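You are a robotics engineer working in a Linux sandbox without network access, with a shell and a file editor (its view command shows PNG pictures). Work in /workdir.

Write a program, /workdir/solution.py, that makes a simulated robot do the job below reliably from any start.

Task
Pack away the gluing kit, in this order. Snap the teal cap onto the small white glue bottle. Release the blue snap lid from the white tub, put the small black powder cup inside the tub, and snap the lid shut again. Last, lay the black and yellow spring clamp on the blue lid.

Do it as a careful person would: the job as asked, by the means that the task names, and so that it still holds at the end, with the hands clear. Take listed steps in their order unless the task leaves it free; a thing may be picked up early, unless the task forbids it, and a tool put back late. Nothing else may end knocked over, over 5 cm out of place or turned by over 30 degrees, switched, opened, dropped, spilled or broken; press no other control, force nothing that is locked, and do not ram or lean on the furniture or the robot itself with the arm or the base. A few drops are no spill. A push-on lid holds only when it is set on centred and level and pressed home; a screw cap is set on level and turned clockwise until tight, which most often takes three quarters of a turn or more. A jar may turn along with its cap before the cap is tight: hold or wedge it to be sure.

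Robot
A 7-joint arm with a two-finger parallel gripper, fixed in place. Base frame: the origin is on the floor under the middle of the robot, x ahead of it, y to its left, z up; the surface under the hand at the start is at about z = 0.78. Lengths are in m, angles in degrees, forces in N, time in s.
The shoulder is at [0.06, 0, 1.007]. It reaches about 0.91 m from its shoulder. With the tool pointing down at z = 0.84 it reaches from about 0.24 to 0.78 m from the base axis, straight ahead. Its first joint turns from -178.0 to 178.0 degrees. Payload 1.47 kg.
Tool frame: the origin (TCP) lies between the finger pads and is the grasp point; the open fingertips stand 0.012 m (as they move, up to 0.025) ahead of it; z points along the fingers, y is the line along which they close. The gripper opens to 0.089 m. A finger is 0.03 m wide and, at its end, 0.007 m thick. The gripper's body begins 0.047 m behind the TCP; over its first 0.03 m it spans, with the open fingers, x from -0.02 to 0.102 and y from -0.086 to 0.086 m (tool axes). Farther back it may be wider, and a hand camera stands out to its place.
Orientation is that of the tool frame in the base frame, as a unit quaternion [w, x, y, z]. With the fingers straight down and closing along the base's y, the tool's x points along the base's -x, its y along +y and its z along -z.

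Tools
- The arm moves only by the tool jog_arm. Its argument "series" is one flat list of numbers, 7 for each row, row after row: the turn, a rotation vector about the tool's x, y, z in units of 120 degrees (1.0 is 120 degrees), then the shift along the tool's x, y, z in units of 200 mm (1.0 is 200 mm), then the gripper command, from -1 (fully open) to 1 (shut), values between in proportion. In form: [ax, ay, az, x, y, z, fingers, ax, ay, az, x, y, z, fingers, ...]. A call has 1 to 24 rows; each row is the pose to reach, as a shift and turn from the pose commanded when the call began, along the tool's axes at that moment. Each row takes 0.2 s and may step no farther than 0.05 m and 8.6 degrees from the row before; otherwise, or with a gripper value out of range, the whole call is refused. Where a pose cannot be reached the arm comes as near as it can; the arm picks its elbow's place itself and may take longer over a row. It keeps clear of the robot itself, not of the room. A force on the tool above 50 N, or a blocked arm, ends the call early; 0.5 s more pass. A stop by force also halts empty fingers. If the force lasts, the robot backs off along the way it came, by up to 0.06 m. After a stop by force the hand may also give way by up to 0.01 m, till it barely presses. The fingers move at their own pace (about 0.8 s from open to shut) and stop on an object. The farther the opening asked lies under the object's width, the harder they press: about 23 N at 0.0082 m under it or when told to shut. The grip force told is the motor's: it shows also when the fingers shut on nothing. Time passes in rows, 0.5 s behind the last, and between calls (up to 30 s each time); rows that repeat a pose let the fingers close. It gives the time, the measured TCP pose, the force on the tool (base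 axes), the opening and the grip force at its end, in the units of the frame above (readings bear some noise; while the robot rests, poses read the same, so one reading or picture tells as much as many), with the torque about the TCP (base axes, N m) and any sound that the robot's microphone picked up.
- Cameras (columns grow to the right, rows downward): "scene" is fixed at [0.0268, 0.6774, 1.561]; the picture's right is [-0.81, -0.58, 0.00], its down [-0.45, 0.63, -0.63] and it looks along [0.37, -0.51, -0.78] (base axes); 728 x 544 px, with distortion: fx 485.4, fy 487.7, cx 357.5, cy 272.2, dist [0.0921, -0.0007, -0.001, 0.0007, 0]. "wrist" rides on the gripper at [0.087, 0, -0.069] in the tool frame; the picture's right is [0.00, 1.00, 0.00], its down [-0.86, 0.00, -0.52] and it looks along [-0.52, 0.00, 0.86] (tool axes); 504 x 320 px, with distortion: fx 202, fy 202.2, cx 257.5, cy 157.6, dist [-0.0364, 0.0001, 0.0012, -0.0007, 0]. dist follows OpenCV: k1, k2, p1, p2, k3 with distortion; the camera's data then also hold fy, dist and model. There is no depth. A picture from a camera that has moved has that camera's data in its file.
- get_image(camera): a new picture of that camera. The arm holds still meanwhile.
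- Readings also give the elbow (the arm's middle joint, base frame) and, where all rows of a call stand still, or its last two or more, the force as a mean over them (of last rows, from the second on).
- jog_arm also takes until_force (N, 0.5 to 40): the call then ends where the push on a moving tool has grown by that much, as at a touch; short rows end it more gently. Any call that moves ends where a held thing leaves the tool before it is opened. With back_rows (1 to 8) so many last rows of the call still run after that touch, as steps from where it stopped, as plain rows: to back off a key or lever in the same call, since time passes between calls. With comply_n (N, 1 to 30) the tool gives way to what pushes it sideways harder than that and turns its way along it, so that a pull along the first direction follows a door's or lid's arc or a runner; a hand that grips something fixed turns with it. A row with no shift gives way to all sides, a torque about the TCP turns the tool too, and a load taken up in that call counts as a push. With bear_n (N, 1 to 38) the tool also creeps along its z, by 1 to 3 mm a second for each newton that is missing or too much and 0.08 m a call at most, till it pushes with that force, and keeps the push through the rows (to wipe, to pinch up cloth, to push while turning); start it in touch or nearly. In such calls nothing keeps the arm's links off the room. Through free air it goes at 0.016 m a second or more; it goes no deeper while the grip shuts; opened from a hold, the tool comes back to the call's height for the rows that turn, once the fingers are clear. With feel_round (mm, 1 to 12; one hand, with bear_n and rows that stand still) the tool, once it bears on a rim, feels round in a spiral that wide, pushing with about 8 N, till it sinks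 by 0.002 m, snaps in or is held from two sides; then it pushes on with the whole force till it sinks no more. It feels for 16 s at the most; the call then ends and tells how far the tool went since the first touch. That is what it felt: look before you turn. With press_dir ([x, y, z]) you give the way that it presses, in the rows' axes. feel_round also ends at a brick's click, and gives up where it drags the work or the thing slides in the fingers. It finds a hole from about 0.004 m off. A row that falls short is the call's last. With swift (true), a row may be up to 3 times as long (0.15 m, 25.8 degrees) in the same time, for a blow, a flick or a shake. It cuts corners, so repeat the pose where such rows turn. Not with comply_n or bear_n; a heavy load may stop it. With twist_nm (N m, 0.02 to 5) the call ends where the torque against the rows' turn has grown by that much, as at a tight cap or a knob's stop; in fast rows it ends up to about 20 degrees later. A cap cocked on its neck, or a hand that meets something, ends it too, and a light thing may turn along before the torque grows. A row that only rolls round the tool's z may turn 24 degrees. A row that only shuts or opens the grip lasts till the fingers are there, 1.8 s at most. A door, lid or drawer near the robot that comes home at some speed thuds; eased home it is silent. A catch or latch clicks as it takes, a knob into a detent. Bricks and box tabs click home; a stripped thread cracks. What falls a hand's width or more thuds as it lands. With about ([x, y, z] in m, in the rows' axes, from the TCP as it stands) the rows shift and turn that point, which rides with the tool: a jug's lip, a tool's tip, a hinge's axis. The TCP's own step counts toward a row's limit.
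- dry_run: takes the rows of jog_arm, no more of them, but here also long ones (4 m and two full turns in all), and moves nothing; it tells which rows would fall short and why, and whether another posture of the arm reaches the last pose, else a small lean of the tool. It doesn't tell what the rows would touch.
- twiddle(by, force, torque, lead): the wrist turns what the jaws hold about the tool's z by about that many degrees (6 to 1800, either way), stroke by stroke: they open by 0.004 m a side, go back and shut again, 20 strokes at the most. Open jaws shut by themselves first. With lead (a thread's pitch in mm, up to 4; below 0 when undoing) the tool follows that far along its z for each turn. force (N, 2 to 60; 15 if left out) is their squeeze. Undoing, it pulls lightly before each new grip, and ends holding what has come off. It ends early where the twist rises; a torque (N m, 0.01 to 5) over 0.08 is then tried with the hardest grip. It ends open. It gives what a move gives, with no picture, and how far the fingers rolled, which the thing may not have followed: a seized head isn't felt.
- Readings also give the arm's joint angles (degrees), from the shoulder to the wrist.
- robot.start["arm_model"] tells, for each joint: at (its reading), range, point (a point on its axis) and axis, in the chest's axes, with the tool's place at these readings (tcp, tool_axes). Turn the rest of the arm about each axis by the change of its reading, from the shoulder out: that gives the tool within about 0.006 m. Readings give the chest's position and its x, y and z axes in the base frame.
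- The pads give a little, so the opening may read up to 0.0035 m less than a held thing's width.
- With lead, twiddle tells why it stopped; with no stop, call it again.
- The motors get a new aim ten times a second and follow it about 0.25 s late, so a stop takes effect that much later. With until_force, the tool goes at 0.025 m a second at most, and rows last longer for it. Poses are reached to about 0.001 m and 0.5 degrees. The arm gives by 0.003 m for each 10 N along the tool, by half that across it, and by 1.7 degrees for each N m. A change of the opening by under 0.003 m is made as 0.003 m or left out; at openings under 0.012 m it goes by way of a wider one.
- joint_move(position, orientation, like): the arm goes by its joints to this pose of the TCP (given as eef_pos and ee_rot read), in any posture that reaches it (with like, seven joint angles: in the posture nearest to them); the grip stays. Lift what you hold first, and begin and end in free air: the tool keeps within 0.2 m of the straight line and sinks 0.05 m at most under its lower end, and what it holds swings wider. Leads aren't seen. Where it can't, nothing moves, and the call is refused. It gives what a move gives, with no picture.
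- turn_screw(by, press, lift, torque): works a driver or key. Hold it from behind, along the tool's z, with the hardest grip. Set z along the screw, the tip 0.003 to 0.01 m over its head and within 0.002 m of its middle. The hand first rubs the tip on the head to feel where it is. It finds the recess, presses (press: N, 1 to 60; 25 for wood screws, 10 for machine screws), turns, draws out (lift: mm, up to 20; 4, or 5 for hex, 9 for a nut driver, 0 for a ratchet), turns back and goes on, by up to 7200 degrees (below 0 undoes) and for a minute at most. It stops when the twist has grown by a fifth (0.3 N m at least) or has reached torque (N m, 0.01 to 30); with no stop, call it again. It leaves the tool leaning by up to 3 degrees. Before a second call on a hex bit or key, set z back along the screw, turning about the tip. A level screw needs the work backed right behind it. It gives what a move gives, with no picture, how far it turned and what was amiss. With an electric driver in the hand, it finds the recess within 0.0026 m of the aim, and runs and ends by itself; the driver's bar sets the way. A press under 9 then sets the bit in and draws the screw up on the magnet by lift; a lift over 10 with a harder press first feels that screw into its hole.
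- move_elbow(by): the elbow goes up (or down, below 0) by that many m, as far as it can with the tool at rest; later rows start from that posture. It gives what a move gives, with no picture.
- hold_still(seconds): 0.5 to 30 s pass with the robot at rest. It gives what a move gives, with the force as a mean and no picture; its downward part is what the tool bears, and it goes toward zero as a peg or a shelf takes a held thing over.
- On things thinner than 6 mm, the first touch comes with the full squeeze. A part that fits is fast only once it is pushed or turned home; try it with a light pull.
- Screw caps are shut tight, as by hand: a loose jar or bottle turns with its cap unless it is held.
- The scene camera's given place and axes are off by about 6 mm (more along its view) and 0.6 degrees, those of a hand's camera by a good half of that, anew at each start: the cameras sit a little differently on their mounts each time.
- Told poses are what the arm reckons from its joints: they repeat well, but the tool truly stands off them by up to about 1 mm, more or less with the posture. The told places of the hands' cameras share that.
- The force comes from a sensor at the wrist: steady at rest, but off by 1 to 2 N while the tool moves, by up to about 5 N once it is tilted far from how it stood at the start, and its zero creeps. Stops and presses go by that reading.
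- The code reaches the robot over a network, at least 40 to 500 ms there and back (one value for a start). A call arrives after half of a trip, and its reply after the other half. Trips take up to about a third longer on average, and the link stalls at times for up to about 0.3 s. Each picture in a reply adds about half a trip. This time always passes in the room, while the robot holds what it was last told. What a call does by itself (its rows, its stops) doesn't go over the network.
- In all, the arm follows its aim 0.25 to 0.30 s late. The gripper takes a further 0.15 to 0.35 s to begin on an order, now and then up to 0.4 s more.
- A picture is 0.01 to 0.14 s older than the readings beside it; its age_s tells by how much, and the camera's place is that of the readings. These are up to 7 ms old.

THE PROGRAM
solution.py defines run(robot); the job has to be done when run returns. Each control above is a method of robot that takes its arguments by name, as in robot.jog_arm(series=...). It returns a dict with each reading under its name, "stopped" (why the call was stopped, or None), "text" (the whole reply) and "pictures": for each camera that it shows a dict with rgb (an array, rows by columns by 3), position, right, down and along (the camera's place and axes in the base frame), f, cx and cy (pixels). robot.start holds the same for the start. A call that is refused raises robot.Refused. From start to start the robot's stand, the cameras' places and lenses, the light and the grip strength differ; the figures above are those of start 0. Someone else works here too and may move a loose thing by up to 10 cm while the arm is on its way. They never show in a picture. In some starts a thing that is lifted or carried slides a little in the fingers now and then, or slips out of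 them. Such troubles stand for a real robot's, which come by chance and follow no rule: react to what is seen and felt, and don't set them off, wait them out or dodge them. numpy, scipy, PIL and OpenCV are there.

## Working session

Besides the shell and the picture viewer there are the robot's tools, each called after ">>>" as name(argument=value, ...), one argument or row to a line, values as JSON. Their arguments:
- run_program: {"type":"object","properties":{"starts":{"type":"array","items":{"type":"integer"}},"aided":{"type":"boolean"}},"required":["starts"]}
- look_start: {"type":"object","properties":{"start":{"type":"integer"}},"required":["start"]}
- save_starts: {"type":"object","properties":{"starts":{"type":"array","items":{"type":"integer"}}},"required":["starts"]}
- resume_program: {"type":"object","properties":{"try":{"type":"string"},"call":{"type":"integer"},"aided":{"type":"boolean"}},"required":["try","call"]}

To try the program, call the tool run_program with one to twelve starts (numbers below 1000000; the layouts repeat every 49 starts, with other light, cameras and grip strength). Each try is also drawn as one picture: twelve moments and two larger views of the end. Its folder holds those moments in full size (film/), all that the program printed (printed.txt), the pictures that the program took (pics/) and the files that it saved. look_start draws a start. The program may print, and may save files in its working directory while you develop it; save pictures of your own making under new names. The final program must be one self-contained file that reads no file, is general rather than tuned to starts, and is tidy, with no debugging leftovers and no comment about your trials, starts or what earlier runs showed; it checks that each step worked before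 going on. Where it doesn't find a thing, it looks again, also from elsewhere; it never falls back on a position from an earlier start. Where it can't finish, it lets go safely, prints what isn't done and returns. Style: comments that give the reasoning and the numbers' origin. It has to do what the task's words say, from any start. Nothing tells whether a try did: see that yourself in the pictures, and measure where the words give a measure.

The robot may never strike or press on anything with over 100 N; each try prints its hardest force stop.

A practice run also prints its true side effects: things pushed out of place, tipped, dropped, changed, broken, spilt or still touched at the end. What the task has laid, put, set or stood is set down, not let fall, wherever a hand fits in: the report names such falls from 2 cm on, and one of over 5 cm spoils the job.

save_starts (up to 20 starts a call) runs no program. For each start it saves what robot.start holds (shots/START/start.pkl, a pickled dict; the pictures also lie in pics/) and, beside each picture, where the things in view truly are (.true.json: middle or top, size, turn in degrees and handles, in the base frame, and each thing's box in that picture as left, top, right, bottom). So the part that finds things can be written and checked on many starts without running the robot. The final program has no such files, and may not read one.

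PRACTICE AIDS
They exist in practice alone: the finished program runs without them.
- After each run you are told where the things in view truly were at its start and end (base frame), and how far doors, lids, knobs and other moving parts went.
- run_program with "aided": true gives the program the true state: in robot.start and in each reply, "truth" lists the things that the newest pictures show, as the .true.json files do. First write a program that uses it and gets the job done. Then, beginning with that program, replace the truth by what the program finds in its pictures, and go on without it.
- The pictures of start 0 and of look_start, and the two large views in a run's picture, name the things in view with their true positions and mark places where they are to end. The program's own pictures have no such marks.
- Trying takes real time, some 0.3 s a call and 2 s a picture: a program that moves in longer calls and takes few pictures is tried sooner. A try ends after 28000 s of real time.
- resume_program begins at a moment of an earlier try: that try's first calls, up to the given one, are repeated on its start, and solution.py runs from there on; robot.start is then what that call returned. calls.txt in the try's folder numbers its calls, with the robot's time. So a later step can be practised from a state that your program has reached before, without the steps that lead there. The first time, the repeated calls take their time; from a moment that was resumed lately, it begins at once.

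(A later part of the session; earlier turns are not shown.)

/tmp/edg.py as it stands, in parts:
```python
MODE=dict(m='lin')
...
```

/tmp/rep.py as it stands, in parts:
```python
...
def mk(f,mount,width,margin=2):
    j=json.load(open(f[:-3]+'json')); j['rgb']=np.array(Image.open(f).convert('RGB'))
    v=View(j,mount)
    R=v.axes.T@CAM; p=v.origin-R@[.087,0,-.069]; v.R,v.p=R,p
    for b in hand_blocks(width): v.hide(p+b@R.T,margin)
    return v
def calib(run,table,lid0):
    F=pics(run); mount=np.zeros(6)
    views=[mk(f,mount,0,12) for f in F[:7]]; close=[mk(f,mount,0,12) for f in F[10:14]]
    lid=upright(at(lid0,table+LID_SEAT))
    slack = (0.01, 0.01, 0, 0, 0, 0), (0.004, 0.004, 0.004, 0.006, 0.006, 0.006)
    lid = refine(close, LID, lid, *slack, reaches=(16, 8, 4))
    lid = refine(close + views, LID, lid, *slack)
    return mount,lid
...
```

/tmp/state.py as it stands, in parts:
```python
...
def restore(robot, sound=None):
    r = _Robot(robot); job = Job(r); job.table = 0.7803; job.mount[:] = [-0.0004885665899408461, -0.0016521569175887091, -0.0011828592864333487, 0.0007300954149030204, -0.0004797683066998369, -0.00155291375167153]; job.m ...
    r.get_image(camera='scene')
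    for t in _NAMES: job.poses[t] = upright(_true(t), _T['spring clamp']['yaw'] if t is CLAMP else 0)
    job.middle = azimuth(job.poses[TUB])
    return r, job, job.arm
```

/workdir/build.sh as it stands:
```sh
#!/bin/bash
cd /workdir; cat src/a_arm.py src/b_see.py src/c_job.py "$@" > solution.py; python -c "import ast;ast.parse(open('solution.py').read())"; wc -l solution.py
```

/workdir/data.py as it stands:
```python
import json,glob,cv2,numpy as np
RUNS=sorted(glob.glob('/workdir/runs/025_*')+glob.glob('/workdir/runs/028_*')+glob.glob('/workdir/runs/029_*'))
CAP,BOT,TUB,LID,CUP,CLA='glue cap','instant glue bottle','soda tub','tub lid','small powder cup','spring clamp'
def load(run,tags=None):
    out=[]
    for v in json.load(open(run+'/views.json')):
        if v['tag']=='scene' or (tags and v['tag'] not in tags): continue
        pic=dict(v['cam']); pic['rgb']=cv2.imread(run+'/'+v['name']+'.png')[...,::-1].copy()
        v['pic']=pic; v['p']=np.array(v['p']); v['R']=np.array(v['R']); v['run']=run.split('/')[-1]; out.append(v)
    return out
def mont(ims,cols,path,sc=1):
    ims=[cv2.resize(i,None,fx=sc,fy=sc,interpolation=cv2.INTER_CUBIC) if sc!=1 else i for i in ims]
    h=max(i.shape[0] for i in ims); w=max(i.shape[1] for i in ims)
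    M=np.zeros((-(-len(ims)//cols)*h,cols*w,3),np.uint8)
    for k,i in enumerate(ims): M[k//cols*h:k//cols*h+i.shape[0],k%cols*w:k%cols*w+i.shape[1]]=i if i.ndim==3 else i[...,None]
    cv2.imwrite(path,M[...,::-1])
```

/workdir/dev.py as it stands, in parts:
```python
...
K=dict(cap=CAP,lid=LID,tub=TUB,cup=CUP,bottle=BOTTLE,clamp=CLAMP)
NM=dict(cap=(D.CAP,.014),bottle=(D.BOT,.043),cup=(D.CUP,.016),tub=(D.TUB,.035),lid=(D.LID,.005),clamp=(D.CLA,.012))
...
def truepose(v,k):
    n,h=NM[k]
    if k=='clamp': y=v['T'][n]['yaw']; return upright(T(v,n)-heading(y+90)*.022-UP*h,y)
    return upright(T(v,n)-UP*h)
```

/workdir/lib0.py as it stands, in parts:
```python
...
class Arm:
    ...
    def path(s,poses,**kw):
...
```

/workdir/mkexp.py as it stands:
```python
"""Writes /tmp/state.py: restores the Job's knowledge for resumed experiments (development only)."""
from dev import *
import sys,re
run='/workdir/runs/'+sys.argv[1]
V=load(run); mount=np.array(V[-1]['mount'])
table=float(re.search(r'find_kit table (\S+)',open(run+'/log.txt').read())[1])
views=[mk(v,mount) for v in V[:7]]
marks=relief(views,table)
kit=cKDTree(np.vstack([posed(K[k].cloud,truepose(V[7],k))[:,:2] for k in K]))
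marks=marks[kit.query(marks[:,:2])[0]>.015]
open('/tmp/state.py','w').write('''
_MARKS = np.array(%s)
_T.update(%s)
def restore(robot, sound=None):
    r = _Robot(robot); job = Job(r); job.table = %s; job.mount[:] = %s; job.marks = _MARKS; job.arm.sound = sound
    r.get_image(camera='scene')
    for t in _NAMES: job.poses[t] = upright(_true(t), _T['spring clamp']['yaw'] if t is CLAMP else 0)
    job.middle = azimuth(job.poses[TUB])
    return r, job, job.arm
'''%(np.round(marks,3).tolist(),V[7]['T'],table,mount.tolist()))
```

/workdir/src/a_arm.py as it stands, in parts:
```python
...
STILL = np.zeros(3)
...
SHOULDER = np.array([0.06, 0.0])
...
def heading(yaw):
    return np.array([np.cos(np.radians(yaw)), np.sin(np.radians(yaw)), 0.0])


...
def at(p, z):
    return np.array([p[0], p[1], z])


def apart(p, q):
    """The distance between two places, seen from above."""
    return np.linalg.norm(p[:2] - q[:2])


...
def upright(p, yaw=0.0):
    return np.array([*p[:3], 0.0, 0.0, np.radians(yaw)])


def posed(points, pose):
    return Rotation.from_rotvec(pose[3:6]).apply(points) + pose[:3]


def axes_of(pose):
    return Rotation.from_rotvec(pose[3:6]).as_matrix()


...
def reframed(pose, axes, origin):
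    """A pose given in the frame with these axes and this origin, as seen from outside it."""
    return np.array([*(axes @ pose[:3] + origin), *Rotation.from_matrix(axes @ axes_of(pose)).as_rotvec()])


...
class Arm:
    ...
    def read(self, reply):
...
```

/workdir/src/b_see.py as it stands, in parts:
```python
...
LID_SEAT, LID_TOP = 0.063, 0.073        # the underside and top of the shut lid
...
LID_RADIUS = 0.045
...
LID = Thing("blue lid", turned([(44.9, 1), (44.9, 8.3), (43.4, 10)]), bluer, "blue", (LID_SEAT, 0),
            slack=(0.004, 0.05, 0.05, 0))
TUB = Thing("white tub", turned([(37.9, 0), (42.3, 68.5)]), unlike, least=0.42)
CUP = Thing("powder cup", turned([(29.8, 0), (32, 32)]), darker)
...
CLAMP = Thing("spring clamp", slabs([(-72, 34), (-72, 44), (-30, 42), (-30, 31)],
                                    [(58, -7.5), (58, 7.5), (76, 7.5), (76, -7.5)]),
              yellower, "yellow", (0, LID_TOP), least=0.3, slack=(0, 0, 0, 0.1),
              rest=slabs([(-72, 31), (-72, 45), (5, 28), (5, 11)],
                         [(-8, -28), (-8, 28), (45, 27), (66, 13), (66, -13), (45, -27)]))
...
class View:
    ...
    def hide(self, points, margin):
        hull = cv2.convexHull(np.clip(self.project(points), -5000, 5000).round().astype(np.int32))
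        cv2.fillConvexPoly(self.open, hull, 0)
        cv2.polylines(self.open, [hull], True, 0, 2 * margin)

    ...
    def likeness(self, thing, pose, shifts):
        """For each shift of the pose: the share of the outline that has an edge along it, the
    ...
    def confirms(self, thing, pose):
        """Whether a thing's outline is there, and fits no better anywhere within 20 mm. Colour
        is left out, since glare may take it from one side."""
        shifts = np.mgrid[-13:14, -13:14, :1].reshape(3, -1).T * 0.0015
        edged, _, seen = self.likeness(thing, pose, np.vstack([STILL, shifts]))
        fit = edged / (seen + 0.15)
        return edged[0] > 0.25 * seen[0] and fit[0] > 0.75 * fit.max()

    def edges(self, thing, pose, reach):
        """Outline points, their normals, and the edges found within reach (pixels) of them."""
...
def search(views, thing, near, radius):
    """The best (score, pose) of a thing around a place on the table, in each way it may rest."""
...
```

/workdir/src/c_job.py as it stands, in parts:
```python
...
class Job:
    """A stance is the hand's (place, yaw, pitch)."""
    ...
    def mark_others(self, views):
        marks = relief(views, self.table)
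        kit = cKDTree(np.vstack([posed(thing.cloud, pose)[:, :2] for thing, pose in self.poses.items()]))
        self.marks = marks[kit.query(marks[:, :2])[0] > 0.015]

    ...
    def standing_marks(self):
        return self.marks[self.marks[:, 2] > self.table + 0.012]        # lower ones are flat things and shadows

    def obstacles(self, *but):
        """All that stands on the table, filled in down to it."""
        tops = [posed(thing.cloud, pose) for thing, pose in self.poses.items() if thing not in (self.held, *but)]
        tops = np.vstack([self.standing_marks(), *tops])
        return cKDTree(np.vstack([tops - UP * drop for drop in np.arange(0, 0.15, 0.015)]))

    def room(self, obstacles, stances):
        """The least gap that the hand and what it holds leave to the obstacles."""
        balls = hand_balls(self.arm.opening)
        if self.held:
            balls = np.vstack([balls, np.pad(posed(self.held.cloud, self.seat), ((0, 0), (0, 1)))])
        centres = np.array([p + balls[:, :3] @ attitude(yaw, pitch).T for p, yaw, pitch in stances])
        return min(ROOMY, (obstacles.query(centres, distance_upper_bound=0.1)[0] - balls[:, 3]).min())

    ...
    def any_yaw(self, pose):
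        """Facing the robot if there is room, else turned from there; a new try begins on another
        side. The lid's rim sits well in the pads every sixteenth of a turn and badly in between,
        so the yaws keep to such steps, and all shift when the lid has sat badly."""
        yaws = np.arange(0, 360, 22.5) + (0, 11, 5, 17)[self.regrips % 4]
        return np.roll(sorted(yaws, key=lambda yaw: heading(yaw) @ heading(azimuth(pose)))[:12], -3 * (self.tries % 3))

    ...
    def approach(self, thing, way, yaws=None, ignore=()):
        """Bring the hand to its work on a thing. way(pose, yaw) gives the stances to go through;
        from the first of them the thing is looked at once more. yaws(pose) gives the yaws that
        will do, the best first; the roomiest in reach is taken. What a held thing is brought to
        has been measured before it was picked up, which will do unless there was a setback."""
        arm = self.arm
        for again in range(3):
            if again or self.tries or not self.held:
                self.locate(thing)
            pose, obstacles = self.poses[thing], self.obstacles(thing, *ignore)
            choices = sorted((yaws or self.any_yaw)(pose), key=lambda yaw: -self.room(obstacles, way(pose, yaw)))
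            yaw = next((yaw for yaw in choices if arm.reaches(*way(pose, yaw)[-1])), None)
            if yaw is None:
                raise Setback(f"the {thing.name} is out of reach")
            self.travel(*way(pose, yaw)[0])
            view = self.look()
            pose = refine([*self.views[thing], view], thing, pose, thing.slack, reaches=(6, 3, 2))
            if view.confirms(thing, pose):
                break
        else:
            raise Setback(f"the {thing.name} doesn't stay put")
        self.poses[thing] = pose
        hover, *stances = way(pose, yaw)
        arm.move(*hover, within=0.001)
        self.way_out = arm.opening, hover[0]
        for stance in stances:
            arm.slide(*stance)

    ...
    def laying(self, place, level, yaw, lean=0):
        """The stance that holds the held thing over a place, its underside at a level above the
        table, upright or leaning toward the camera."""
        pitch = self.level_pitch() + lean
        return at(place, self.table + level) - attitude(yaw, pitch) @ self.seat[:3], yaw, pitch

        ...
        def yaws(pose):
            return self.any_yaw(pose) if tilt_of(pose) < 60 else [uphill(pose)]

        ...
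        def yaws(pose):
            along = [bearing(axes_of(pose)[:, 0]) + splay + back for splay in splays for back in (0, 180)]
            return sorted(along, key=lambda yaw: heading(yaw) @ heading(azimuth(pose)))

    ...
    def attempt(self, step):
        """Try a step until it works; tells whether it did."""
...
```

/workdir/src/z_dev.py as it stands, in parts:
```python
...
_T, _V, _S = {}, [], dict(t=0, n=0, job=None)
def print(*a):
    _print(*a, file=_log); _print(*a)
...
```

View /tmp/z.png

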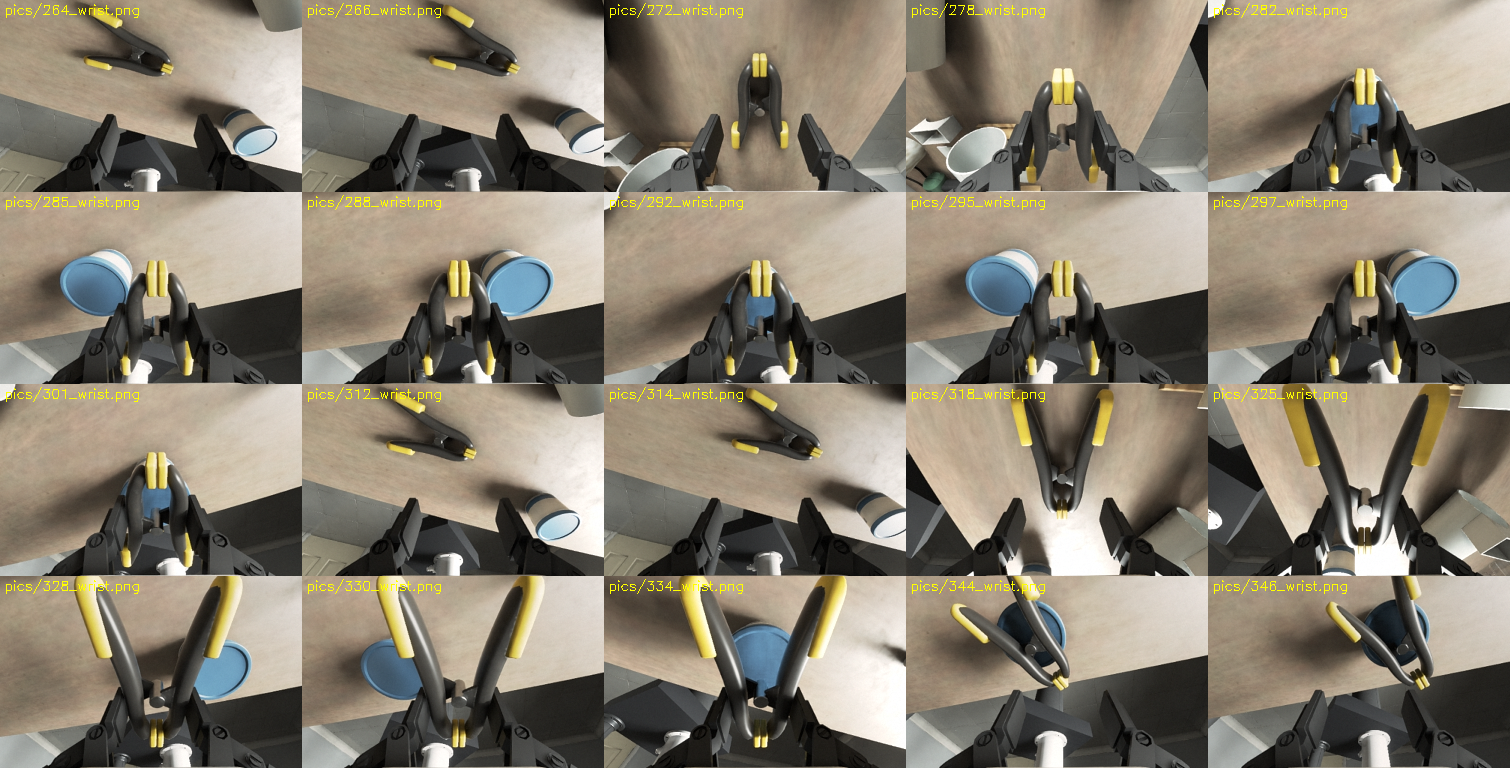

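```bash
cd /workdir && cat > /tmp/rep4.py <<'E'
import sys; sys.path.insert(0,'/tmp')
from rep import *
exec(open('/tmp/edg.py').read()); MODE['m']='D3'
for run,l0,l1,ns,fw in (('065_start95',[.438,.226],[.433,.225],(282,292,301),1),('065_start95',[.438,.226],[.433,.225],(334,),0),('066_start999331',[.438,.156],[.422,.142],(578,587,596),1)):
    table=.78; mount,lid=calib(run,table,np.array(l0))
    seat=np.array([-.0196,0,.0262,np.pi,0,0]) if fw else np.array([.0196,0,.0262,0,-np.pi,0])
    for n in ns:
        v=mk(f'/workdir/runs/{run}/pics/{n:03d}_wrist.png',mount,.0575); q=reframed(seat,v.R,v.p)
        for part in CLAMP.body: v.hide(posed(part,q),4)
        p=upright(at(np.array(l1),table+LID_SEAT)); print(run,n,np.round(v.likeness(LID,p,STILL[None])[:,0],2),v.confirms(LID,p))
E
python /tmp/rep4.py; cat runs/062_*/log.txt runs/058_*/log.txt runs/061_*/log.txt | grep "confirm " | sed -E 's/.*confirm (.*) edged ([0-9.-]+) seen ([0-9.]+) rel ([0-9.-]+).*/\1|\3/' | python -c "
import sys,collections,numpy as np
d=collections.defaultdict(list)
for l in sys.stdin: a,b=l.strip().split('|'); d[a].append(float(b))
for k,v in d.items(): print(k,len(v),np.sort(v)[:12])"; grep -n "confirms" -B3 -A8 src/b_see.py
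```

```text
065_start95 282 [0. 0. 0.] False
065_start95 292 [0.01 0.   0.02] False
065_start95 301 [0.02 0.   0.02] False
065_start95 334 [0.2  0.26 0.26] True
066_start999331 578 [0.01 0.   0.01] False
066_start999331 587 [0.01 0.01 0.01] False
066_start999331 596 [0.02 0.01 0.02] False
blue lid 346 [0.23 0.24 0.24 0.24 0.25 0.25 0.25 0.25 0.25 0.25 0.26 0.27]
teal cap 24 [0.6  0.62 0.63 0.63 0.63 0.64 0.66 0.66 0.66 0.66 0.67 0.69]
glue bottle 12 [0.92 0.92 0.92 0.92 0.92 0.92 0.93 0.94 0.94 0.94 0.94 0.97]
powder cup 36 [0.77 0.77 0.77 0.78 0.78 0.79 0.79 0.79 0.79 0.79 0.79 0.79]
white tub 73 [0.49 0.5  0.5  0.5  0.5  0.5  0.5  0.51 0.51 0.51 0.51 0.51]
spring clamp 15 [1. 1. 1. 1. 1. 1. 1. 1. 1. 1. 1. 1.]
178-            tinted = sample(self.colour[thing.colour], self.project(posed(inner, pose) + shifts[:, None]))
179-        return np.array([edged * seen, tinted * seen, seen]).mean(2)
180-
181:    def confirms(self, thing, pose):
182-        """Whether a thing's outline is there, and fits no better anywhere within 20 mm. Colour
183-        is left out, since glare may take it from one side."""
184-        shifts = np.mgrid[-13:14, -13:14, :1].reshape(3, -1).T * 0.0015
185-        edged, _, seen = self.likeness(thing, pose, np.vstack([STILL, shifts]))
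186-        fit = edged / (seen + 0.15)
187-        return edged[0] > 0.25 * seen[0] and fit[0] > 0.75 * fit.max()
188-
189-    def edges(self, thing, pose, reach):
```

```bash
cd /workdir && python - <<'E'
s=open('src/b_see.py').read()
old=s[s.index("    def confirms("):s.index("    def edges(")]
new='''    def confirms(self, thing, pose, if_hidden):
        """Whether a thing's outline is there, and fits no better anywhere within 20 mm. Colour
        is left out, since glare may take it from one side."""
        shifts = np.mgrid[-13:14, -13:14, :1].reshape(3, -1).T * 0.0015
        edged, _, seen = self.likeness(thing, pose, np.vstack([STILL, shifts]))
        fit = edged / (seen + 0.15)
        return if_hidden if seen[0] < 0.1 else edged[0] > 0.25 * seen[0] and fit[0] > 0.75 * fit.max()

'''
open('src/b_see.py','w').write(s.replace(old,new))
s=open('src/c_job.py').read()
old="""            if view.confirms(thing, pose):
"""
new="""            # Where the held thing covers all of it, a second look from both sides has to do.
            if view.confirms(thing, pose, if_hidden=self.held and again):
"""
assert old in s; open('src/c_job.py','w').write(s.replace(old,new))
E
cat /tmp/exp_clamp.py; sed -n 86,104p runs/067_start999331/log.txt | cut -c1-120
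```

```text
import os
_rng = np.random.default_rng(int.from_bytes(os.urandom(4), 'little'))
_D = dict(armed=False)
_travel = Job.travel
def _dropping(self, p, yaw, pitch):
    a = self.arm
    if self.held is CLAMP and _D['armed']:
        _D['armed'] = False
        off = _rng.uniform(.02, .12); way = _rng.uniform(90, 150)
        _travel(self, *self.laying(self.poses[TUB][:3] + heading(way) * off, 0.099, azimuth(self.poses[TUB]) + _rng.uniform(150, 270)))
        a.grip(WIDE); self.robot.hold_still(seconds=1); a.rise(self.table + .3); self.robot.get_image(camera='wrist'); self.robot.get_image(camera='scene')
        print('DROP off %.0f ->' % (off * 1e3), _T['spring clamp'], _T['soda tub'])
        raise Slip('test drop')
    return _travel(self, p, yaw, pitch)
Job.travel = _dropping
TRIES = 5
def run(robot):
    r, job, a = restore(robot, 'snap')
    job.poses[CUP] = job.poses[TUB].copy()
    for k in range(8):
        _D['armed'] = True
        ok = job.attempt(job.lay_clamp)
        print('RESULT', ok, _T['spring clamp'], _T['tub lid'])
        if not ok: break
    job.attempt(job.withdraw)
 395.0 #234   search blue lid v56 score 0.88 [0.432 0.153 0.844 0.004 0.01  0.   ] err [ 0.2 -0.5  0.1] tilt 0 0.6s
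 400.8 #238   confirm blue lid edged 0.93 seen 0.80 rel 1.00 err [ 0.2 -0.6  0.1] tilt 0
 402.4 #239 approach blue lid err [ 0.2 -0.6  0.1] tilt 0 | p [0.4321 0.1535 0.1138] yaw 202(180) pitch -0.2 w 0.0000 f 
 406.8 #241 touch the top of the blue lid off -0.0 mm
 416.1 #246 SOUND ['heard: snap'] None
 420.6 #248 leave tle [0.679, 0.028, 0.823] t0 tub [0.432, 0.154, 0.815] t0 cup [0.433, 0.153, 0.806] t2 amp [0.285, 0.4
 425.2 #252   search spring clamp v59 score 0.54 [ 0.269  0.409  0.78   0.     0.    -0.79 ] err [-0.1 -0.8 -0.3] tilt 2
 433.4 #256   confirm spring clamp edged 0.45 seen 1.00 rel 1.00 err [-0.3 -0.6 -0.3] tilt 2
 438.7 #258 approach spring clamp err [-0.3 -0.6 -0.3] tilt 2 | p [0.283  0.395  0.0258] yaw 314(254) pitch -0.0 w 0.075
 442.3 #260 grip 0 -> w 0.0585 f 27.4
 444.8 #262 check_grip spring clamp seat [19.6 -0.1 26.2] pitch 0.0 err [ 0.   0.5 -0.2] tilt 1
 450.8 #266 check_grip spring clamp seat [19.6 -0.1 26.2] pitch 0.0 err [-3.  -1.7  0.3] tilt 4
 450.8 #266   confirm blue lid edged 0.83 seen 0.24 rel 0.95 err [ 0.1 -0.6  1.2] tilt 0
 455.2 #269 approach blue lid err [ 0.1 -0.6  1.2] tilt 0 | p [0.4144 0.1458 0.113 ] yaw 203(180) pitch 0.1 w 0.0575 f 2
 459.3 #271 touch the spring clamp off -0.2 mm
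 462.1 #273 grip 0.075 -> w 0.0752 f 0.1
 464.0 #274 leave tle [0.679, 0.028, 0.823] t0 tub [0.432, 0.154, 0.815] t0 cup [0.434, 0.153, 0.806] t2 amp [0.444, 0.1
 467.3 #278   search spring clamp v64 score 0.46 [ 0.437  0.155  0.853  0.     0.    -2.753] err [ 1.6 -1.6 -0.3] tilt 3
The gluing kit is packed away.
```

```bash
cd /workdir && python mkexp.py 067_start999331 && cat > /tmp/exp_jaws.py <<'E'

_grasp = Job.grasp
def _g(self, thing, hold, way, yaws=None, ignore=()):
    return _grasp(self, thing, hold, way, lambda pose: [y for y in yaws(pose) if heading(y) @ axes_of(pose)[:, 0] < 0], ignore)
Job.grasp = _g
def run(robot):
    r, job, a = restore(robot, 'snap')
    job.poses[CUP] = job.poses[TUB].copy()
    for k in range(2):
        print('RESULT', job.attempt(job.lay_clamp), _T['spring clamp'], _T['tub lid'])
    job.attempt(job.withdraw)
E
./build.sh src/z_dev.py /tmp/state.py /tmp/exp_jaws.py
```

```text
1310 solution.py
```

>>> resume_program(
  try="067_start999331",
  call=248,
  aided=true,
)

```text
start 999331: the program crashed; ended at 452 s after 19 calls; force stops 0; side effects: clamp is still touched; clamp/arm is still touched; picture: runs/068_start999331/film.png
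truly, at the start (base frame, m): instant glue bottle middle [0.679, 0.028, 0.823], turned -45.0 degrees; soda tub middle [0.438, 0.156, 0.815], turned -45.0 degrees; small powder cup middle [0.544, 0.262, 0.796], turned -45.0 degrees; spring clamp middle [0.285, 0.425, 0.792], turned -45.0 degrees; tub lid middle [0.438, 0.156, 0.848], turned -45.0 degrees; pipe lamp body middle [0.494, 0.437, 0.836], turned -69.0 degrees
truly, at the end (base frame, m): soda tub middle [0.432, 0.154, 0.815], turned -44.0 degrees; spring clamp middle [0.42, 0.173, 0.884], turned 23.0 degrees; tub lid middle [0.432, 0.154, 0.848], turned -66.0 degrees; pipe lamp body middle [0.494, 0.437, 0.836], turned -69.0 degrees; teaspoon middle [0.774, 0.117, 0.787], turned 37.0 degrees
truly, parts that move: kitchen scale tare button slides from 0 (shut) to 2 (open) mm: -0 at the start, -0 to -0 on the way, -0 at the end; test lamp switch turns from -12 (shut) to 12 (open) degrees: -12 at the start, -12 to -12 on the way, -12 at the end
Traceback (most recent call last):
  File "solution.py", line 1309, in run
    print('RESULT', job.attempt(job.lay_clamp), _T['spring clamp'], _T['tub lid'])
                    ~~~~~~~~~~~^^^^^^^^^^^^^^^
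  File "solution.py", line 1179, in attempt
    step()
    ~~~~^^
  File "solution.py", line 1150, in lay_clamp
    self.set_on(LID, LID_TOP, hover=0.02, tolerance=0.01, ignore=[TUB, CUP])
    ~~~~~~~~~~~^^^^^^^^^^^^^^^^^^^^^^^^^^^^^^^^^^^^^^^^^^^^^^^^^^^^^^^^^^^^^
  File "solution.py", line 900, in set_on
    self.approach(base, way, self.flat_yaws if self.level_pitch() < -45 else None, ignore)
    ~~~~~~~~~~~~~^^^^^^^^^^^^^^^^^^^^^^^^^^^^^^^^^^^^^^^^^^^^^^^^^^^^^^^^^^^^^^^^^^^^^^^^^
  File "solution.py", line 1251, in g
    try: r = f(self, *a, **k)
             ~^^^^^^^^^^^^^^^
  File "solution.py", line 829, in approach
    pose = refine([*self.views[thing], view], thing, pose, thing.slack, reaches=(6, 3, 2))
                    ~~~~~~~~~~^^^^^^^
KeyError: <<run_path>.Thing object at 0x7fc7c7c04410>
```

```bash
cd /workdir && sed -i 's/    for k in range(2):/    job.locate(LID)\n    for k in range(2):/' /tmp/exp_jaws.py && ./build.sh src/z_dev.py /tmp/state.py /tmp/exp_jaws.py
```

```text
1311 solution.py
```

>>> resume_program(
  try="067_start999331",
  call=248,
  aided=true,
)

```text
start 999331: the program ran to its end; ended at 534 s after 83 calls; force stops 0; side effects: none; picture: runs/069_start999331/film.png
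truly, at the start (base frame, m): instant glue bottle middle [0.679, 0.028, 0.823], turned -45.0 degrees; soda tub middle [0.438, 0.156, 0.815], turned -45.0 degrees; small powder cup middle [0.544, 0.262, 0.796], turned -45.0 degrees; spring clamp middle [0.285, 0.425, 0.792], turned -45.0 degrees; tub lid middle [0.438, 0.156, 0.848], turned -45.0 degrees; pipe lamp body middle [0.494, 0.437, 0.836], turned -69.0 degrees
truly, at the end (base frame, m): instant glue bottle middle [0.679, 0.028, 0.823], turned -45.0 degrees; soda tub middle [0.432, 0.154, 0.815], turned -44.0 degrees; spring clamp middle [0.428, 0.178, 0.865], turned 23.0 degrees; tub lid middle [0.432, 0.154, 0.848], turned -66.0 degrees; glue cap middle [0.679, 0.028, 0.86], turned 97.0 degrees; pipe lamp body middle [0.494, 0.437, 0.836], turned -69.0 degrees
RESULT True {'centre': [0.422, 0.174, 0.865], 'yaw': 23.0, 'tilt': 3} {'centre': [0.432, 0.154, 0.848], 'yaw': -66.0, 'tilt': 0}
RESULT True {'centre': [0.428, 0.178, 0.865], 'yaw': 23.0, 'tilt': 2} {'centre': [0.432, 0.154, 0.848], 'yaw': -66.0, 'tilt': 0}
```

```bash
cd /workdir && ./build.sh src/z_dev.py
```

```text
1290 solution.py
```

>>> run_program(
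  starts=[96,97,98,99,100,101,102,103],
  aided=true,
)

```text
start 96: the program ran to its end; ended at 509 s after 261 calls; force stops 0; side effects: none; picture: runs/070_start96/film.png
truly, at the start (base frame, m): instant glue bottle middle [0.679, 0.099, 0.823], turned -45.0 degrees; soda tub middle [0.438, 0.226, 0.815], turned -45.0 degrees; small powder cup middle [0.544, 0.333, 0.796], turned -45.0 degrees; spring clamp middle [0.285, 0.495, 0.792], turned -45.0 degrees; tub lid middle [0.438, 0.226, 0.848], turned -45.0 degrees; glue cap middle [0.608, 0.029, 0.794], turned -45.0 degrees
truly, at the end (base frame, m): instant glue bottle middle [0.68, 0.099, 0.823], turned -45.0 degrees; soda tub middle [0.433, 0.226, 0.815], turned -44.0 degrees; spring clamp middle [0.441, 0.207, 0.865], turned -157.0 degrees; tub lid middle [0.433, 0.226, 0.848], turned -66.0 degrees; glue cap middle [0.68, 0.099, 0.86], turned -47.0 degrees; pipe lamp body middle [0.494, 0.508, 0.836], turned -69.0 degrees; teaspoon middle [0.774, 0.188, 0.787], turned 37.0 degrees
The gluing kit is packed away.

start 97: the program ran to its end; ended at 362 s after 255 calls; force stops 0; side effects: none; picture: runs/070_start97/film.png
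truly, at the start (base frame, m): instant glue bottle middle [0.679, 0.099, 0.823], turned -45.0 degrees; soda tub middle [0.438, 0.226, 0.815], turned -45.0 degrees; small powder cup middle [0.544, 0.332, 0.796], turned -45.0 degrees; spring clamp middle [0.285, 0.495, 0.792], turned -45.0 degrees; tub lid middle [0.438, 0.226, 0.848], turned -45.0 degrees; marked pipe middle [0.276, 0.672, 0.848], turned -45.0 degrees; pipe cradle middle [0.276, 0.672, 0.798], turned -45.0 degrees; pipe lamp body middle [0.494, 0.508, 0.836], turned -69.0 degrees
truly, at the end (base frame, m): instant glue bottle middle [0.678, 0.1, 0.823], turned -45.0 degrees; soda tub middle [0.433, 0.226, 0.815], turned -45.0 degrees; spring clamp middle [0.442, 0.205, 0.865], turned -157.0 degrees; tub lid middle [0.433, 0.226, 0.848], turned -90.0 degrees; glue cap middle [0.678, 0.1, 0.86], turned -44.0 degrees; pipe lamp body middle [0.494, 0.508, 0.836], turned -69.0 degrees; teaspoon middle [0.774, 0.187, 0.787], turned 37.0 degrees
The gluing kit is packed away.

start 98: the program ran to its end; ended at 472 s after 337 calls; force stops 0; side effects: none; picture: runs/070_start98/film.png
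truly, at the start (base frame, m): instant glue bottle middle [0.714, 0.135, 0.823], turned -45.0 degrees; soda tub middle [0.474, 0.262, 0.815], turned -45.0 degrees; small powder cup middle [0.58, 0.368, 0.796], turned -45.0 degrees; spring clamp middle [0.32, 0.531, 0.792], turned -45.0 degrees; tub lid middle [0.474, 0.262, 0.848], turned -45.0 degrees; pipe lamp body middle [0.529, 0.543, 0.836], turned -69.0 degrees
truly, at the end (base frame, m): instant glue bottle middle [0.716, 0.135, 0.823], turned -45.0 degrees; soda tub middle [0.468, 0.266, 0.815], turned -44.0 degrees; spring clamp middle [0.46, 0.287, 0.865], turned 24.0 degrees; tub lid middle [0.468, 0.266, 0.848], turned -44.0 degrees; pipe lamp body middle [0.529, 0.543, 0.836], turned -69.0 degrees; glue cap middle [0.716, 0.135, 0.86], turned -21.0 degrees
Setback: there is no room to put the lid down
Setback: there is no room to put the lid down
The gluing kit is packed away.

start 99: the program ran to its end; ended at 452 s after 267 calls; force stops 0; side effects: none; picture: runs/070_start99/film.png
truly, at the start (base frame, m): instant glue bottle middle [0.679, 0.028, 0.823], turned -45.0 degrees; soda tub middle [0.438, 0.156, 0.815], turned -45.0 degrees; small powder cup middle [0.544, 0.262, 0.796], turned -45.0 degrees; spring clamp middle [0.285, 0.425, 0.792], turned -45.0 degrees; tub lid middle [0.438, 0.156, 0.848], turned -45.0 degrees; glue cap middle [0.608, -0.042, 0.794], turned -45.0 degrees
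truly, at the end (base frame, m): instant glue bottle middle [0.68, 0.027, 0.823], turned -45.0 degrees; soda tub middle [0.435, 0.156, 0.815], turned -45.0 degrees; spring clamp middle [0.443, 0.136, 0.865], turned -157.0 degrees; tub lid middle [0.435, 0.156, 0.848], turned -68.0 degrees; glue cap middle [0.68, 0.027, 0.86], turned -43.0 degrees; pipe lamp body middle [0.494, 0.437, 0.836], turned -69.0 degrees
truly, parts that move: kitchen scale tare button slides from 0 (shut) to 2 (open) mm: -0 at the start, -0 to -0 on the way, -0 at the end
The gluing kit is packed away.

start 100: the program ran to its end; ended at 359 s after 253 calls; force stops 0; side effects: none; picture: runs/070_start100/film.png
truly, at the start (base frame, m): instant glue bottle middle [0.643, 0.064, 0.823], turned -45.0 degrees; soda tub middle [0.403, 0.191, 0.815], turned -45.0 degrees; small powder cup middle [0.509, 0.297, 0.796], turned -45.0 degrees; spring clamp middle [0.25, 0.46, 0.792], turned -45.0 degrees; tub lid middle [0.403, 0.191, 0.848], turned -45.0 degrees; pipe lamp body middle [0.458, 0.473, 0.836], turned -69.0 degrees
truly, at the end (base frame, m): instant glue bottle middle [0.644, 0.063, 0.823], turned -45.0 degrees; soda tub middle [0.399, 0.19, 0.815], turned -44.0 degrees; spring clamp middle [0.41, 0.17, 0.865], turned -158.0 degrees; tub lid middle [0.399, 0.19, 0.848], turned -64.0 degrees; pipe lamp body middle [0.458, 0.473, 0.836], turned -69.0 degrees; teaspoon middle [0.739, 0.152, 0.787], turned 37.0 degrees
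truly, parts that move: kitchen scale tare button slides from 0 (shut) to 2 (open) mm: -0 at the start, -0 to -0 on the way, -0 at the end
The gluing kit is packed away.

start 101: the program ran to its end; ended at 536 s after 328 calls; force stops 0; side effects: none; picture: runs/070_start101/film.png
truly, at the start (base frame, m): instant glue bottle middle [0.643, 0.135, 0.823], turned -45.0 degrees; soda tub middle [0.403, 0.262, 0.815], turned -45.0 degrees; small powder cup middle [0.509, 0.368, 0.796], turned -45.0 degrees; spring clamp middle [0.25, 0.531, 0.792], turned -45.0 degrees; tub lid middle [0.403, 0.262, 0.848], turned -45.0 degrees; pipe lamp body middle [0.458, 0.543, 0.836], turned -69.0 degrees; marked pipe middle [0.24, 0.707, 0.848], turned -45.0 degrees
truly, at the end (base frame, m): instant glue bottle middle [0.644, 0.135, 0.823], turned -45.0 degrees; soda tub middle [0.399, 0.259, 0.815], turned -44.0 degrees; spring clamp middle [0.378, 0.257, 0.865], turned 100.0 degrees; tub lid middle [0.399, 0.259, 0.848], turned -65.0 degrees; pipe lamp body middle [0.458, 0.543, 0.836], turned -69.0 degrees; glue cap middle [0.644, 0.135, 0.86], turned -45.0 degrees
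Setback: the held thing slipped out of the fingers
Setback: the hand met something on its way
The gluing kit is packed away.

start 102: the program ran to its end; ended at 453 s after 272 calls; force stops 0; side effects: none; picture: runs/070_start102/film.png
truly, at the start (base frame, m): instant glue bottle middle [0.679, 0.099, 0.823], turned -45.0 degrees; soda tub middle [0.438, 0.226, 0.815], turned -45.0 degrees; small powder cup middle [0.544, 0.333, 0.796], turned -45.0 degrees; spring clamp middle [0.285, 0.495, 0.792], turned -45.0 degrees; tub lid middle [0.438, 0.226, 0.848], turned -45.0 degrees; pipe lamp body middle [0.494, 0.508, 0.836], turned -69.0 degrees; marked pipe middle [0.276, 0.672, 0.848], turned -45.0 degrees; pipe cradle middle [0.276, 0.672, 0.798], turned -45.0 degrees
truly, at the end (base frame, m): instant glue bottle middle [0.679, 0.1, 0.823], turned -46.0 degrees; soda tub middle [0.433, 0.225, 0.815], turned -45.0 degrees; spring clamp middle [0.449, 0.213, 0.865], turned -147.0 degrees; tub lid middle [0.433, 0.225, 0.848], turned -145.0 degrees; pipe lamp body middle [0.494, 0.508, 0.836], turned -69.0 degrees; glue cap middle [0.679, 0.1, 0.86], turned -45.0 degrees
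truly, parts that move: test lamp switch turns from -12 (shut) to 12 (open) degrees: -12 at the start, -12 to -12 on the way, -12 at the end
Setback: the lid doesn't sit deep enough in the jaws
The gluing kit is packed away.

start 103: the program ran to its end; ended at 597 s after 361 calls; force stops 0; side effects: none; picture: runs/070_start103/film.png
truly, at the start (base frame, m): instant glue bottle middle [0.714, 0.135, 0.823], turned -45.0 degrees; soda tub middle [0.474, 0.262, 0.815], turned -45.0 degrees; small powder cup middle [0.58, 0.368, 0.796], turned -45.0 degrees; spring clamp middle [0.32, 0.531, 0.792], turned -45.0 degrees; tub lid middle [0.474, 0.262, 0.848], turned -45.0 degrees; glue cap middle [0.643, 0.064, 0.794], turned -45.0 degrees
truly, at the end (base frame, m): instant glue bottle middle [0.715, 0.133, 0.823], turned -45.0 degrees; soda tub middle [0.469, 0.265, 0.815], turned -46.0 degrees; spring clamp middle [0.481, 0.245, 0.865], turned -152.0 degrees; tub lid middle [0.469, 0.265, 0.848], turned 37.0 degrees; glue cap middle [0.715, 0.133, 0.86], turned -23.0 degrees; pipe lamp body middle [0.529, 0.543, 0.836], turned -69.0 degrees; teaspoon middle [0.81, 0.223, 0.787], turned 37.0 degrees
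Setback: the held thing slipped out of the fingers
Setback: the lid doesn't sit deep enough in the jaws
Setback: the lid doesn't sit deep enough in the jaws
The gluing kit is packed away.
```

```bash
cd /workdir && for d in runs/070_*; do echo "$(basename $d): $(grep -E 'check_grip blue lid|^Setback' $d/log.txt | sed -E 's/.*seat (\[[^]]*\]) pitch ([-0-9.]+).*/\1 \2;/; s/Setback: (.{0,22}).*/!\1;/' | tr -s ' ' | tr '\n' ' ' | cut -c1-260)"; done; grep -vE "confirm|  grip" runs/070_start98/log.txt | sed -n '1,200p' | grep -E "search (sp|po)|find_kit|parking|Setback|approach (blue|spring)|dry" | cut -c1-190 | head -60; echo; grep -B7 -A3 -E "^Setback" runs/070_start101/log.txt | cut -c1-220
```

```text
070_start100: [-23.3 0.8 12.6] 0.4; [-24.5 0.2 15.8] -0.5; [-24.5 0.2 15.8] -0.5; 
070_start101: [-23.7 -0.4 12.5] -0.1; [-23.7 -0. 15.4] 0.2; [-23.7 -0. 15.4] 0.2; !the held thing slipped; !the hand met something; 
070_start102: !the lid doesn't sit de; [-23.6 -0.5 12.7] 0.2; [-23.6 0.6 15.9] -0.8; [-25.3 -0.1 16.3] 0.9; 
070_start103: [-23.5 0.4 12.6] 0.1; !the held thing slipped; !the lid doesn't sit de; !the lid doesn't sit de; [-25.9 -0.2 12.6] -7.7; [-25.1 1.1 15.5] -0.1; [-25.1 1.1 15.5] -0.1; 
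070_start96: [-24.2 0.6 12.3] -0.7; [-23.9 0.5 15.8] -0.5; [-23.9 0.5 15.8] -0.5; 
070_start97: [-23.8 0.3 11.3] -0.7; [-23.9 0. 15.7] 0.0; [-23.9 0. 15.7] 0.0; 
070_start98: [-23.7 -0.2 12.3] -0.5; !there is no room to pu; [-23.1 0.4 12.4] -0.6; !there is no room to pu; [-24.2 -0.3 12.3] -0.4; [-24.1 -0.4 15.9] -0.6; [-24.1 -0.4 15.9] -0.6; 
070_start99: [-23.3 0.4 12.3] 0.5; [-23.3 0.5 15.2] -0.1; [-23.3 0.5 15.2] -0.1; 
  38.9 #27 approach blue lid err [ 3.3 -2.5  6.6] tilt 0 | p [0.4771 0.2598 0.1293] yaw 202(171) pitch 0.1 w 0.0000 f 22
  66.4 #42   search powder cup v14 score 0.86 [0.579 0.368 0.78  0.    0.    0.   ] err [-0.9  0.2  0. ] tilt 0 1.2s
  66.4 #42   search spring clamp v14 score 0.66 [ 0.306  0.515  0.78   0.     0.    -0.784] err [1.1 0.  0. ] tilt 2 0.4s
  66.4 #42 find_kit table 0.7800 mount [-3.9 -2.3  6.2] [ 0.16 -0.1   0.2 ] marks 2581
 157.2 #101 approach blue lid err [ 0.2 -0.2  0.4] tilt 0 | p [0.4767 0.2481 0.0437] yaw 282(252) pitch -78.0 w 0.0887 f 0
 195.9 #125 approach blue lid err [0.8 0.  0. ] tilt 0 | p [0.4963 0.2731 0.076 ] yaw 203(171) pitch -0.1 w 0.0887 f 0
 199.8 #130   ! parking_stance Setback('there is no room to put the lid down') p [0.4964 0.2726 0.1097] yaw 203(171) pitch -0.1 w 0.0887 f 16
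Setback: there is no room to put the lid down
 228.6 #153 approach blue lid err [ 0.3  1.2 -0.9] tilt 0 | p [0.4824 0.2853 0.0764] yaw 247(213) pitch -0.1 w 0.0887 f 0
 233.2 #158   ! parking_stance Setback('there is no room to put the lid down') p [0.4834 0.2852 0.11  ] yaw 247(213) pitch -0.1 w 0.0887 f 15
Setback: there is no room to put the lid down
 292.0 #201 approach blue lid err [ 1.2 -1.2  0.1] tilt 0 | p [0.4905 0.2468 0.0761] yaw 135(105) pitch -0.2 w 0.0887 f 0
 296.0 #207 parking_stance (array([0.45005774, 0.12080932, 0.8075112 ]), np.float64(112.5), np.float64(-0.4112397593401333))
 320.5 #223   search powder cup v57 score 0.77 [0.579 0.369 0.78  0.    0.    0.   ] err [-1.2  0.6  0. ] tilt 0 0.2s
 371.5 #259 approach blue lid err [ 0.1 -1.  -1.2] tilt 0 | p [0.4575 0.1276 0.0144] yaw 135(117) pitch -0.0 w 0.0887 f 1
 403.3 #287 approach blue lid err [ 0.4 -0.3  0.3] tilt 0 | p [0.4683 0.2655 0.1132] yaw 203(170) pitch -0.1 w 0.0000 f 23
 422.7 #300   search spring clamp v73 score 0.53 [ 0.305  0.516  0.78   0.     0.    -0.789] err [0.1 0.1 0. ] tilt 2 0.1s
 435.7 #306 approach spring clamp err [0.3 0.1 0. ] tilt 2 | p [0.319  0.5012 0.0252] yaw 135(72) pitch -0.0 w 0.0747 f 0
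 459.3 #327 approach blue lid err [-0.1 -0.  -0.2] tilt 0 | p [0.487  0.2747 0.1122] yaw 203(170) pitch 0.1 w 0.0585 f 28
 469.9 #336   search spring clamp v81 score 0.45 [0.468 0.267 0.853 0.    0.    0.408] err [-1.3 -0.   0. ] tilt 3 0.2s

 367.8 #225 SOUND ['heard: snap'] None
 372.1 #227 leave tle [0.644, 0.135, 0.823] t0 tub [0.399, 0.259, 0.815] t0 cup [0.399, 0.259, 0.806] t2 amp [0.25, 0.531, 0.792] t2 lid [0.399, 0.259, 0.848] t0 cap [0.644, 0.135, 0.86] t0
 376.4 #231   search spring clamp v52 score 0.51 [ 0.234  0.516  0.78   0.     0.    -0.79 ] err [-0.8  0.6  0.2] tilt 2 0.1s
 384.3 #235   confirm spring clamp edged 0.43 seen 1.00 rel 0.99 err [-1.   0.8  0.2] tilt 2
 389.4 #237 approach spring clamp err [-1.   0.8  0.2] tilt 2 | p [0.2475 0.5017 0.0255] yaw 315(245) pitch 0.2 w 0.0743 f 0
 392.9 #239 grip 0 -> w 0.0584 f 27.6
 394.7 #240 SOUND ['stopped in row 5: the held thing left the tool; the commanded pose is now the measured one'] stopped in row 5: the held thing left the tool; the commanded pose is now the measured one
Setback: the held thing slipped out of the fingers
 396.4 #241 leave tle [0.644, 0.135, 0.823] t0 tub [0.399, 0.259, 0.815] t0 cup [0.399, 0.259, 0.806] t2 amp [0.251, 0.529, 0.792] t2 lid [0.399, 0.259, 0.848] t0 cap [0.644, 0.135, 0.86] t0
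 401.1 #245   search spring clamp v55 score 0.50 [ 0.235  0.514  0.78   0.     0.    -0.772] err [-1.2  1.3  0.2] tilt 2 0.1s
 409.0 #249   confirm spring clamp edged 0.03 seen 1.00 rel 0.28 err [ -0.3 -46.7   0.2] tilt 2
 415.4 #254   search spring clamp v58 score 0.52 [ 0.234  0.561  0.78   0.     0.    -0.089] err [-1.3 -0.2  0.2] tilt 2 0.1s
 419.3 #258   search spring clamp v60 score 0.51 [ 0.234  0.561  0.78   0.     0.    -0.095] err [-1.   0.3  0.2] tilt 2 0.1s
 428.2 #262   confirm spring clamp edged 0.42 seen 1.00 rel 1.00 err [-1.3  0.2  0.2] tilt 2
 433.8 #265   ! approach Setback('the hand met something on its way') p [0.2544 0.559  0.0419] yaw 355(284) pitch 0.1 w 0.0752 f 0
Setback: the hand met something on its way
 436.0 #266 leave tle [0.644, 0.135, 0.823] t0 tub [0.399, 0.259, 0.815] t0 cup [0.399, 0.259, 0.806] t2 amp [0.237, 0.583, 0.792] t2 lid [0.399, 0.259, 0.848] t0 cap [0.644, 0.135, 0.86] t0
 455.9 #282   search powder cup v68 score 0.35 [0.307 0.342 0.78  0.    0.    0.   ] err [-91.7  82.8  -9.8] tilt 2 0.2s
 471.0 #288   search spring clamp v70 score 0.52 [ 0.234  0.561  0.78   0.     0.    -0.096] err [-1.   0.1  0.2] tilt 2 0.1s
```

```bash
cd /workdir && cat > /tmp/park.py <<'E'
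import sys,os,re; sys.path.insert(0,'/workdir'); os.chdir('/workdir')
from dev import *
exec(open('/workdir/src/c_job.py').read())
class A: opening=.083
def job_of(run):
    V=load(run); mount=np.array(V[-1]['mount'])
    j=Job.__new__(Job); j.table=float(re.search(r'find_kit table (\S+)',open(run+'/log.txt').read())[1]); j.arm=A(); j.tries=j.regrips=0
    j.poses={K[k]:truepose(V[7],k) for k in K if NM[k][0] in V[7]['T']}
    j.mark_others([mk(v,mount) for v in V[:7]])
    v=next(v for v in V if v['held']=='blue lid'); j.poses={K[k]:truepose(v,k) for k in K}
    j.held=LID; j.seat=np.array([-.0237,0,.0123,0,np.pi,0]); return j
def draw_map(j):
    others=np.vstack([posed(t.cloud,p) for t,p in j.poses.items() if t is not LID])
    hull=cv2.convexHull(np.float32(np.vstack([others,j.standing_marks()])[:,:2]))
    taken=cKDTree(np.vstack([others,j.marks])[:,:2]); ob=j.obstacles()
    S=800; im=np.full((640,640,3),255,np.uint8); px=lambda p:(int((.72-p[1])*S),int((.92-p[0])*S))
    for m in j.marks: cv2.circle(im,px(m),1,(0,0,0) if m[2]>j.table+.012 else (200,150,0),-1)
    for m in others: cv2.circle(im,px(m),1,(0,0,255),-1)
    cv2.polylines(im,[np.array([px(h[0]) for h in hull])],True,(0,160,0)); cv2.circle(im,px(SHOULDER),int(.65*S),(160,160,160))
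    best=[]
    for radius in (0.125, 0.15, 0.18, 0.21):
        for turn in range(0,360,15):
            pl=j.poses[TUB][:3]+heading(turn)*radius
            g=(taken.query(pl[:2])[0]-LID_RADIUS,cv2.pointPolygonTest(hull,tuple(pl[:2]),True),.65-apart(pl,SHOULDER),max(j.room(ob,[j.laying(pl,.015,y)]) for y in j.any_yaw(pl)[:5]))
            cv2.circle(im,px(pl),4,(0,200,0) if min(g)>0 else [(255,0,0),(255,0,255),(120,120,120),(255,160,0)][int(np.argmin(g))],-1)
            best.append((round(min(g)*1e3),radius,turn))
    return im,sorted(best)[::-1]
if __name__=='__main__':
    ims=[]
    for r in sys.argv[1:]:
        im,b=draw_map(job_of('/workdir/runs/'+r)); print(r,b[:8]); ims.append(im)
    mont(ims,2,'/tmp/z.png')
E
python /tmp/park.py 070_start98 070_start103; grep -E "^ *(19[0-9]|20[0-2])\.|dry" runs/070_start98/log.txt | cut -c1-250 | head
```

```text
070_start98 [(-2, 0.125, 345), (-4, 0.125, 315), (-6, 0.18, 105), (-10, 0.18, 0), (-12, 0.15, 345), (-12, 0.15, 105), (-14, 0.21, 105), (-14, 0.125, 330)]
070_start103 [(16, 0.15, 0), (11, 0.18, 105), (8, 0.15, 105), (8, 0.125, 0), (-1, 0.18, 0), (-7, 0.21, 105), (-7, 0.125, 315), (-8, 0.15, 90)]
 190.1 #122   confirm blue lid edged 0.92 seen 1.00 rel 1.00 err [-0.2  0.   0. ] tilt 0
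 195.9 #125 approach blue lid err [0.8 0.  0. ] tilt 0 | p [0.4963 0.2731 0.076 ] yaw 203(171) pitch -0.1 w 0.0887 f 0
 198.3 #127 grip 0.083 -> w 0.0887 f 15.9
 198.3 #128   depth 23.6 true 24.2 rel -3.8
 199.8 #130 check_grip blue lid seat [-23.7  -0.2  12.3] pitch -0.5 err [ 0.5  0.6 -0.7] tilt 0
 199.8 #130   ! parking_stance Setback('there is no room to put the lid down') p [0.4964 0.2726 0.1097] yaw 203(171) pitch -0.1 w 0.0887 f 16
```

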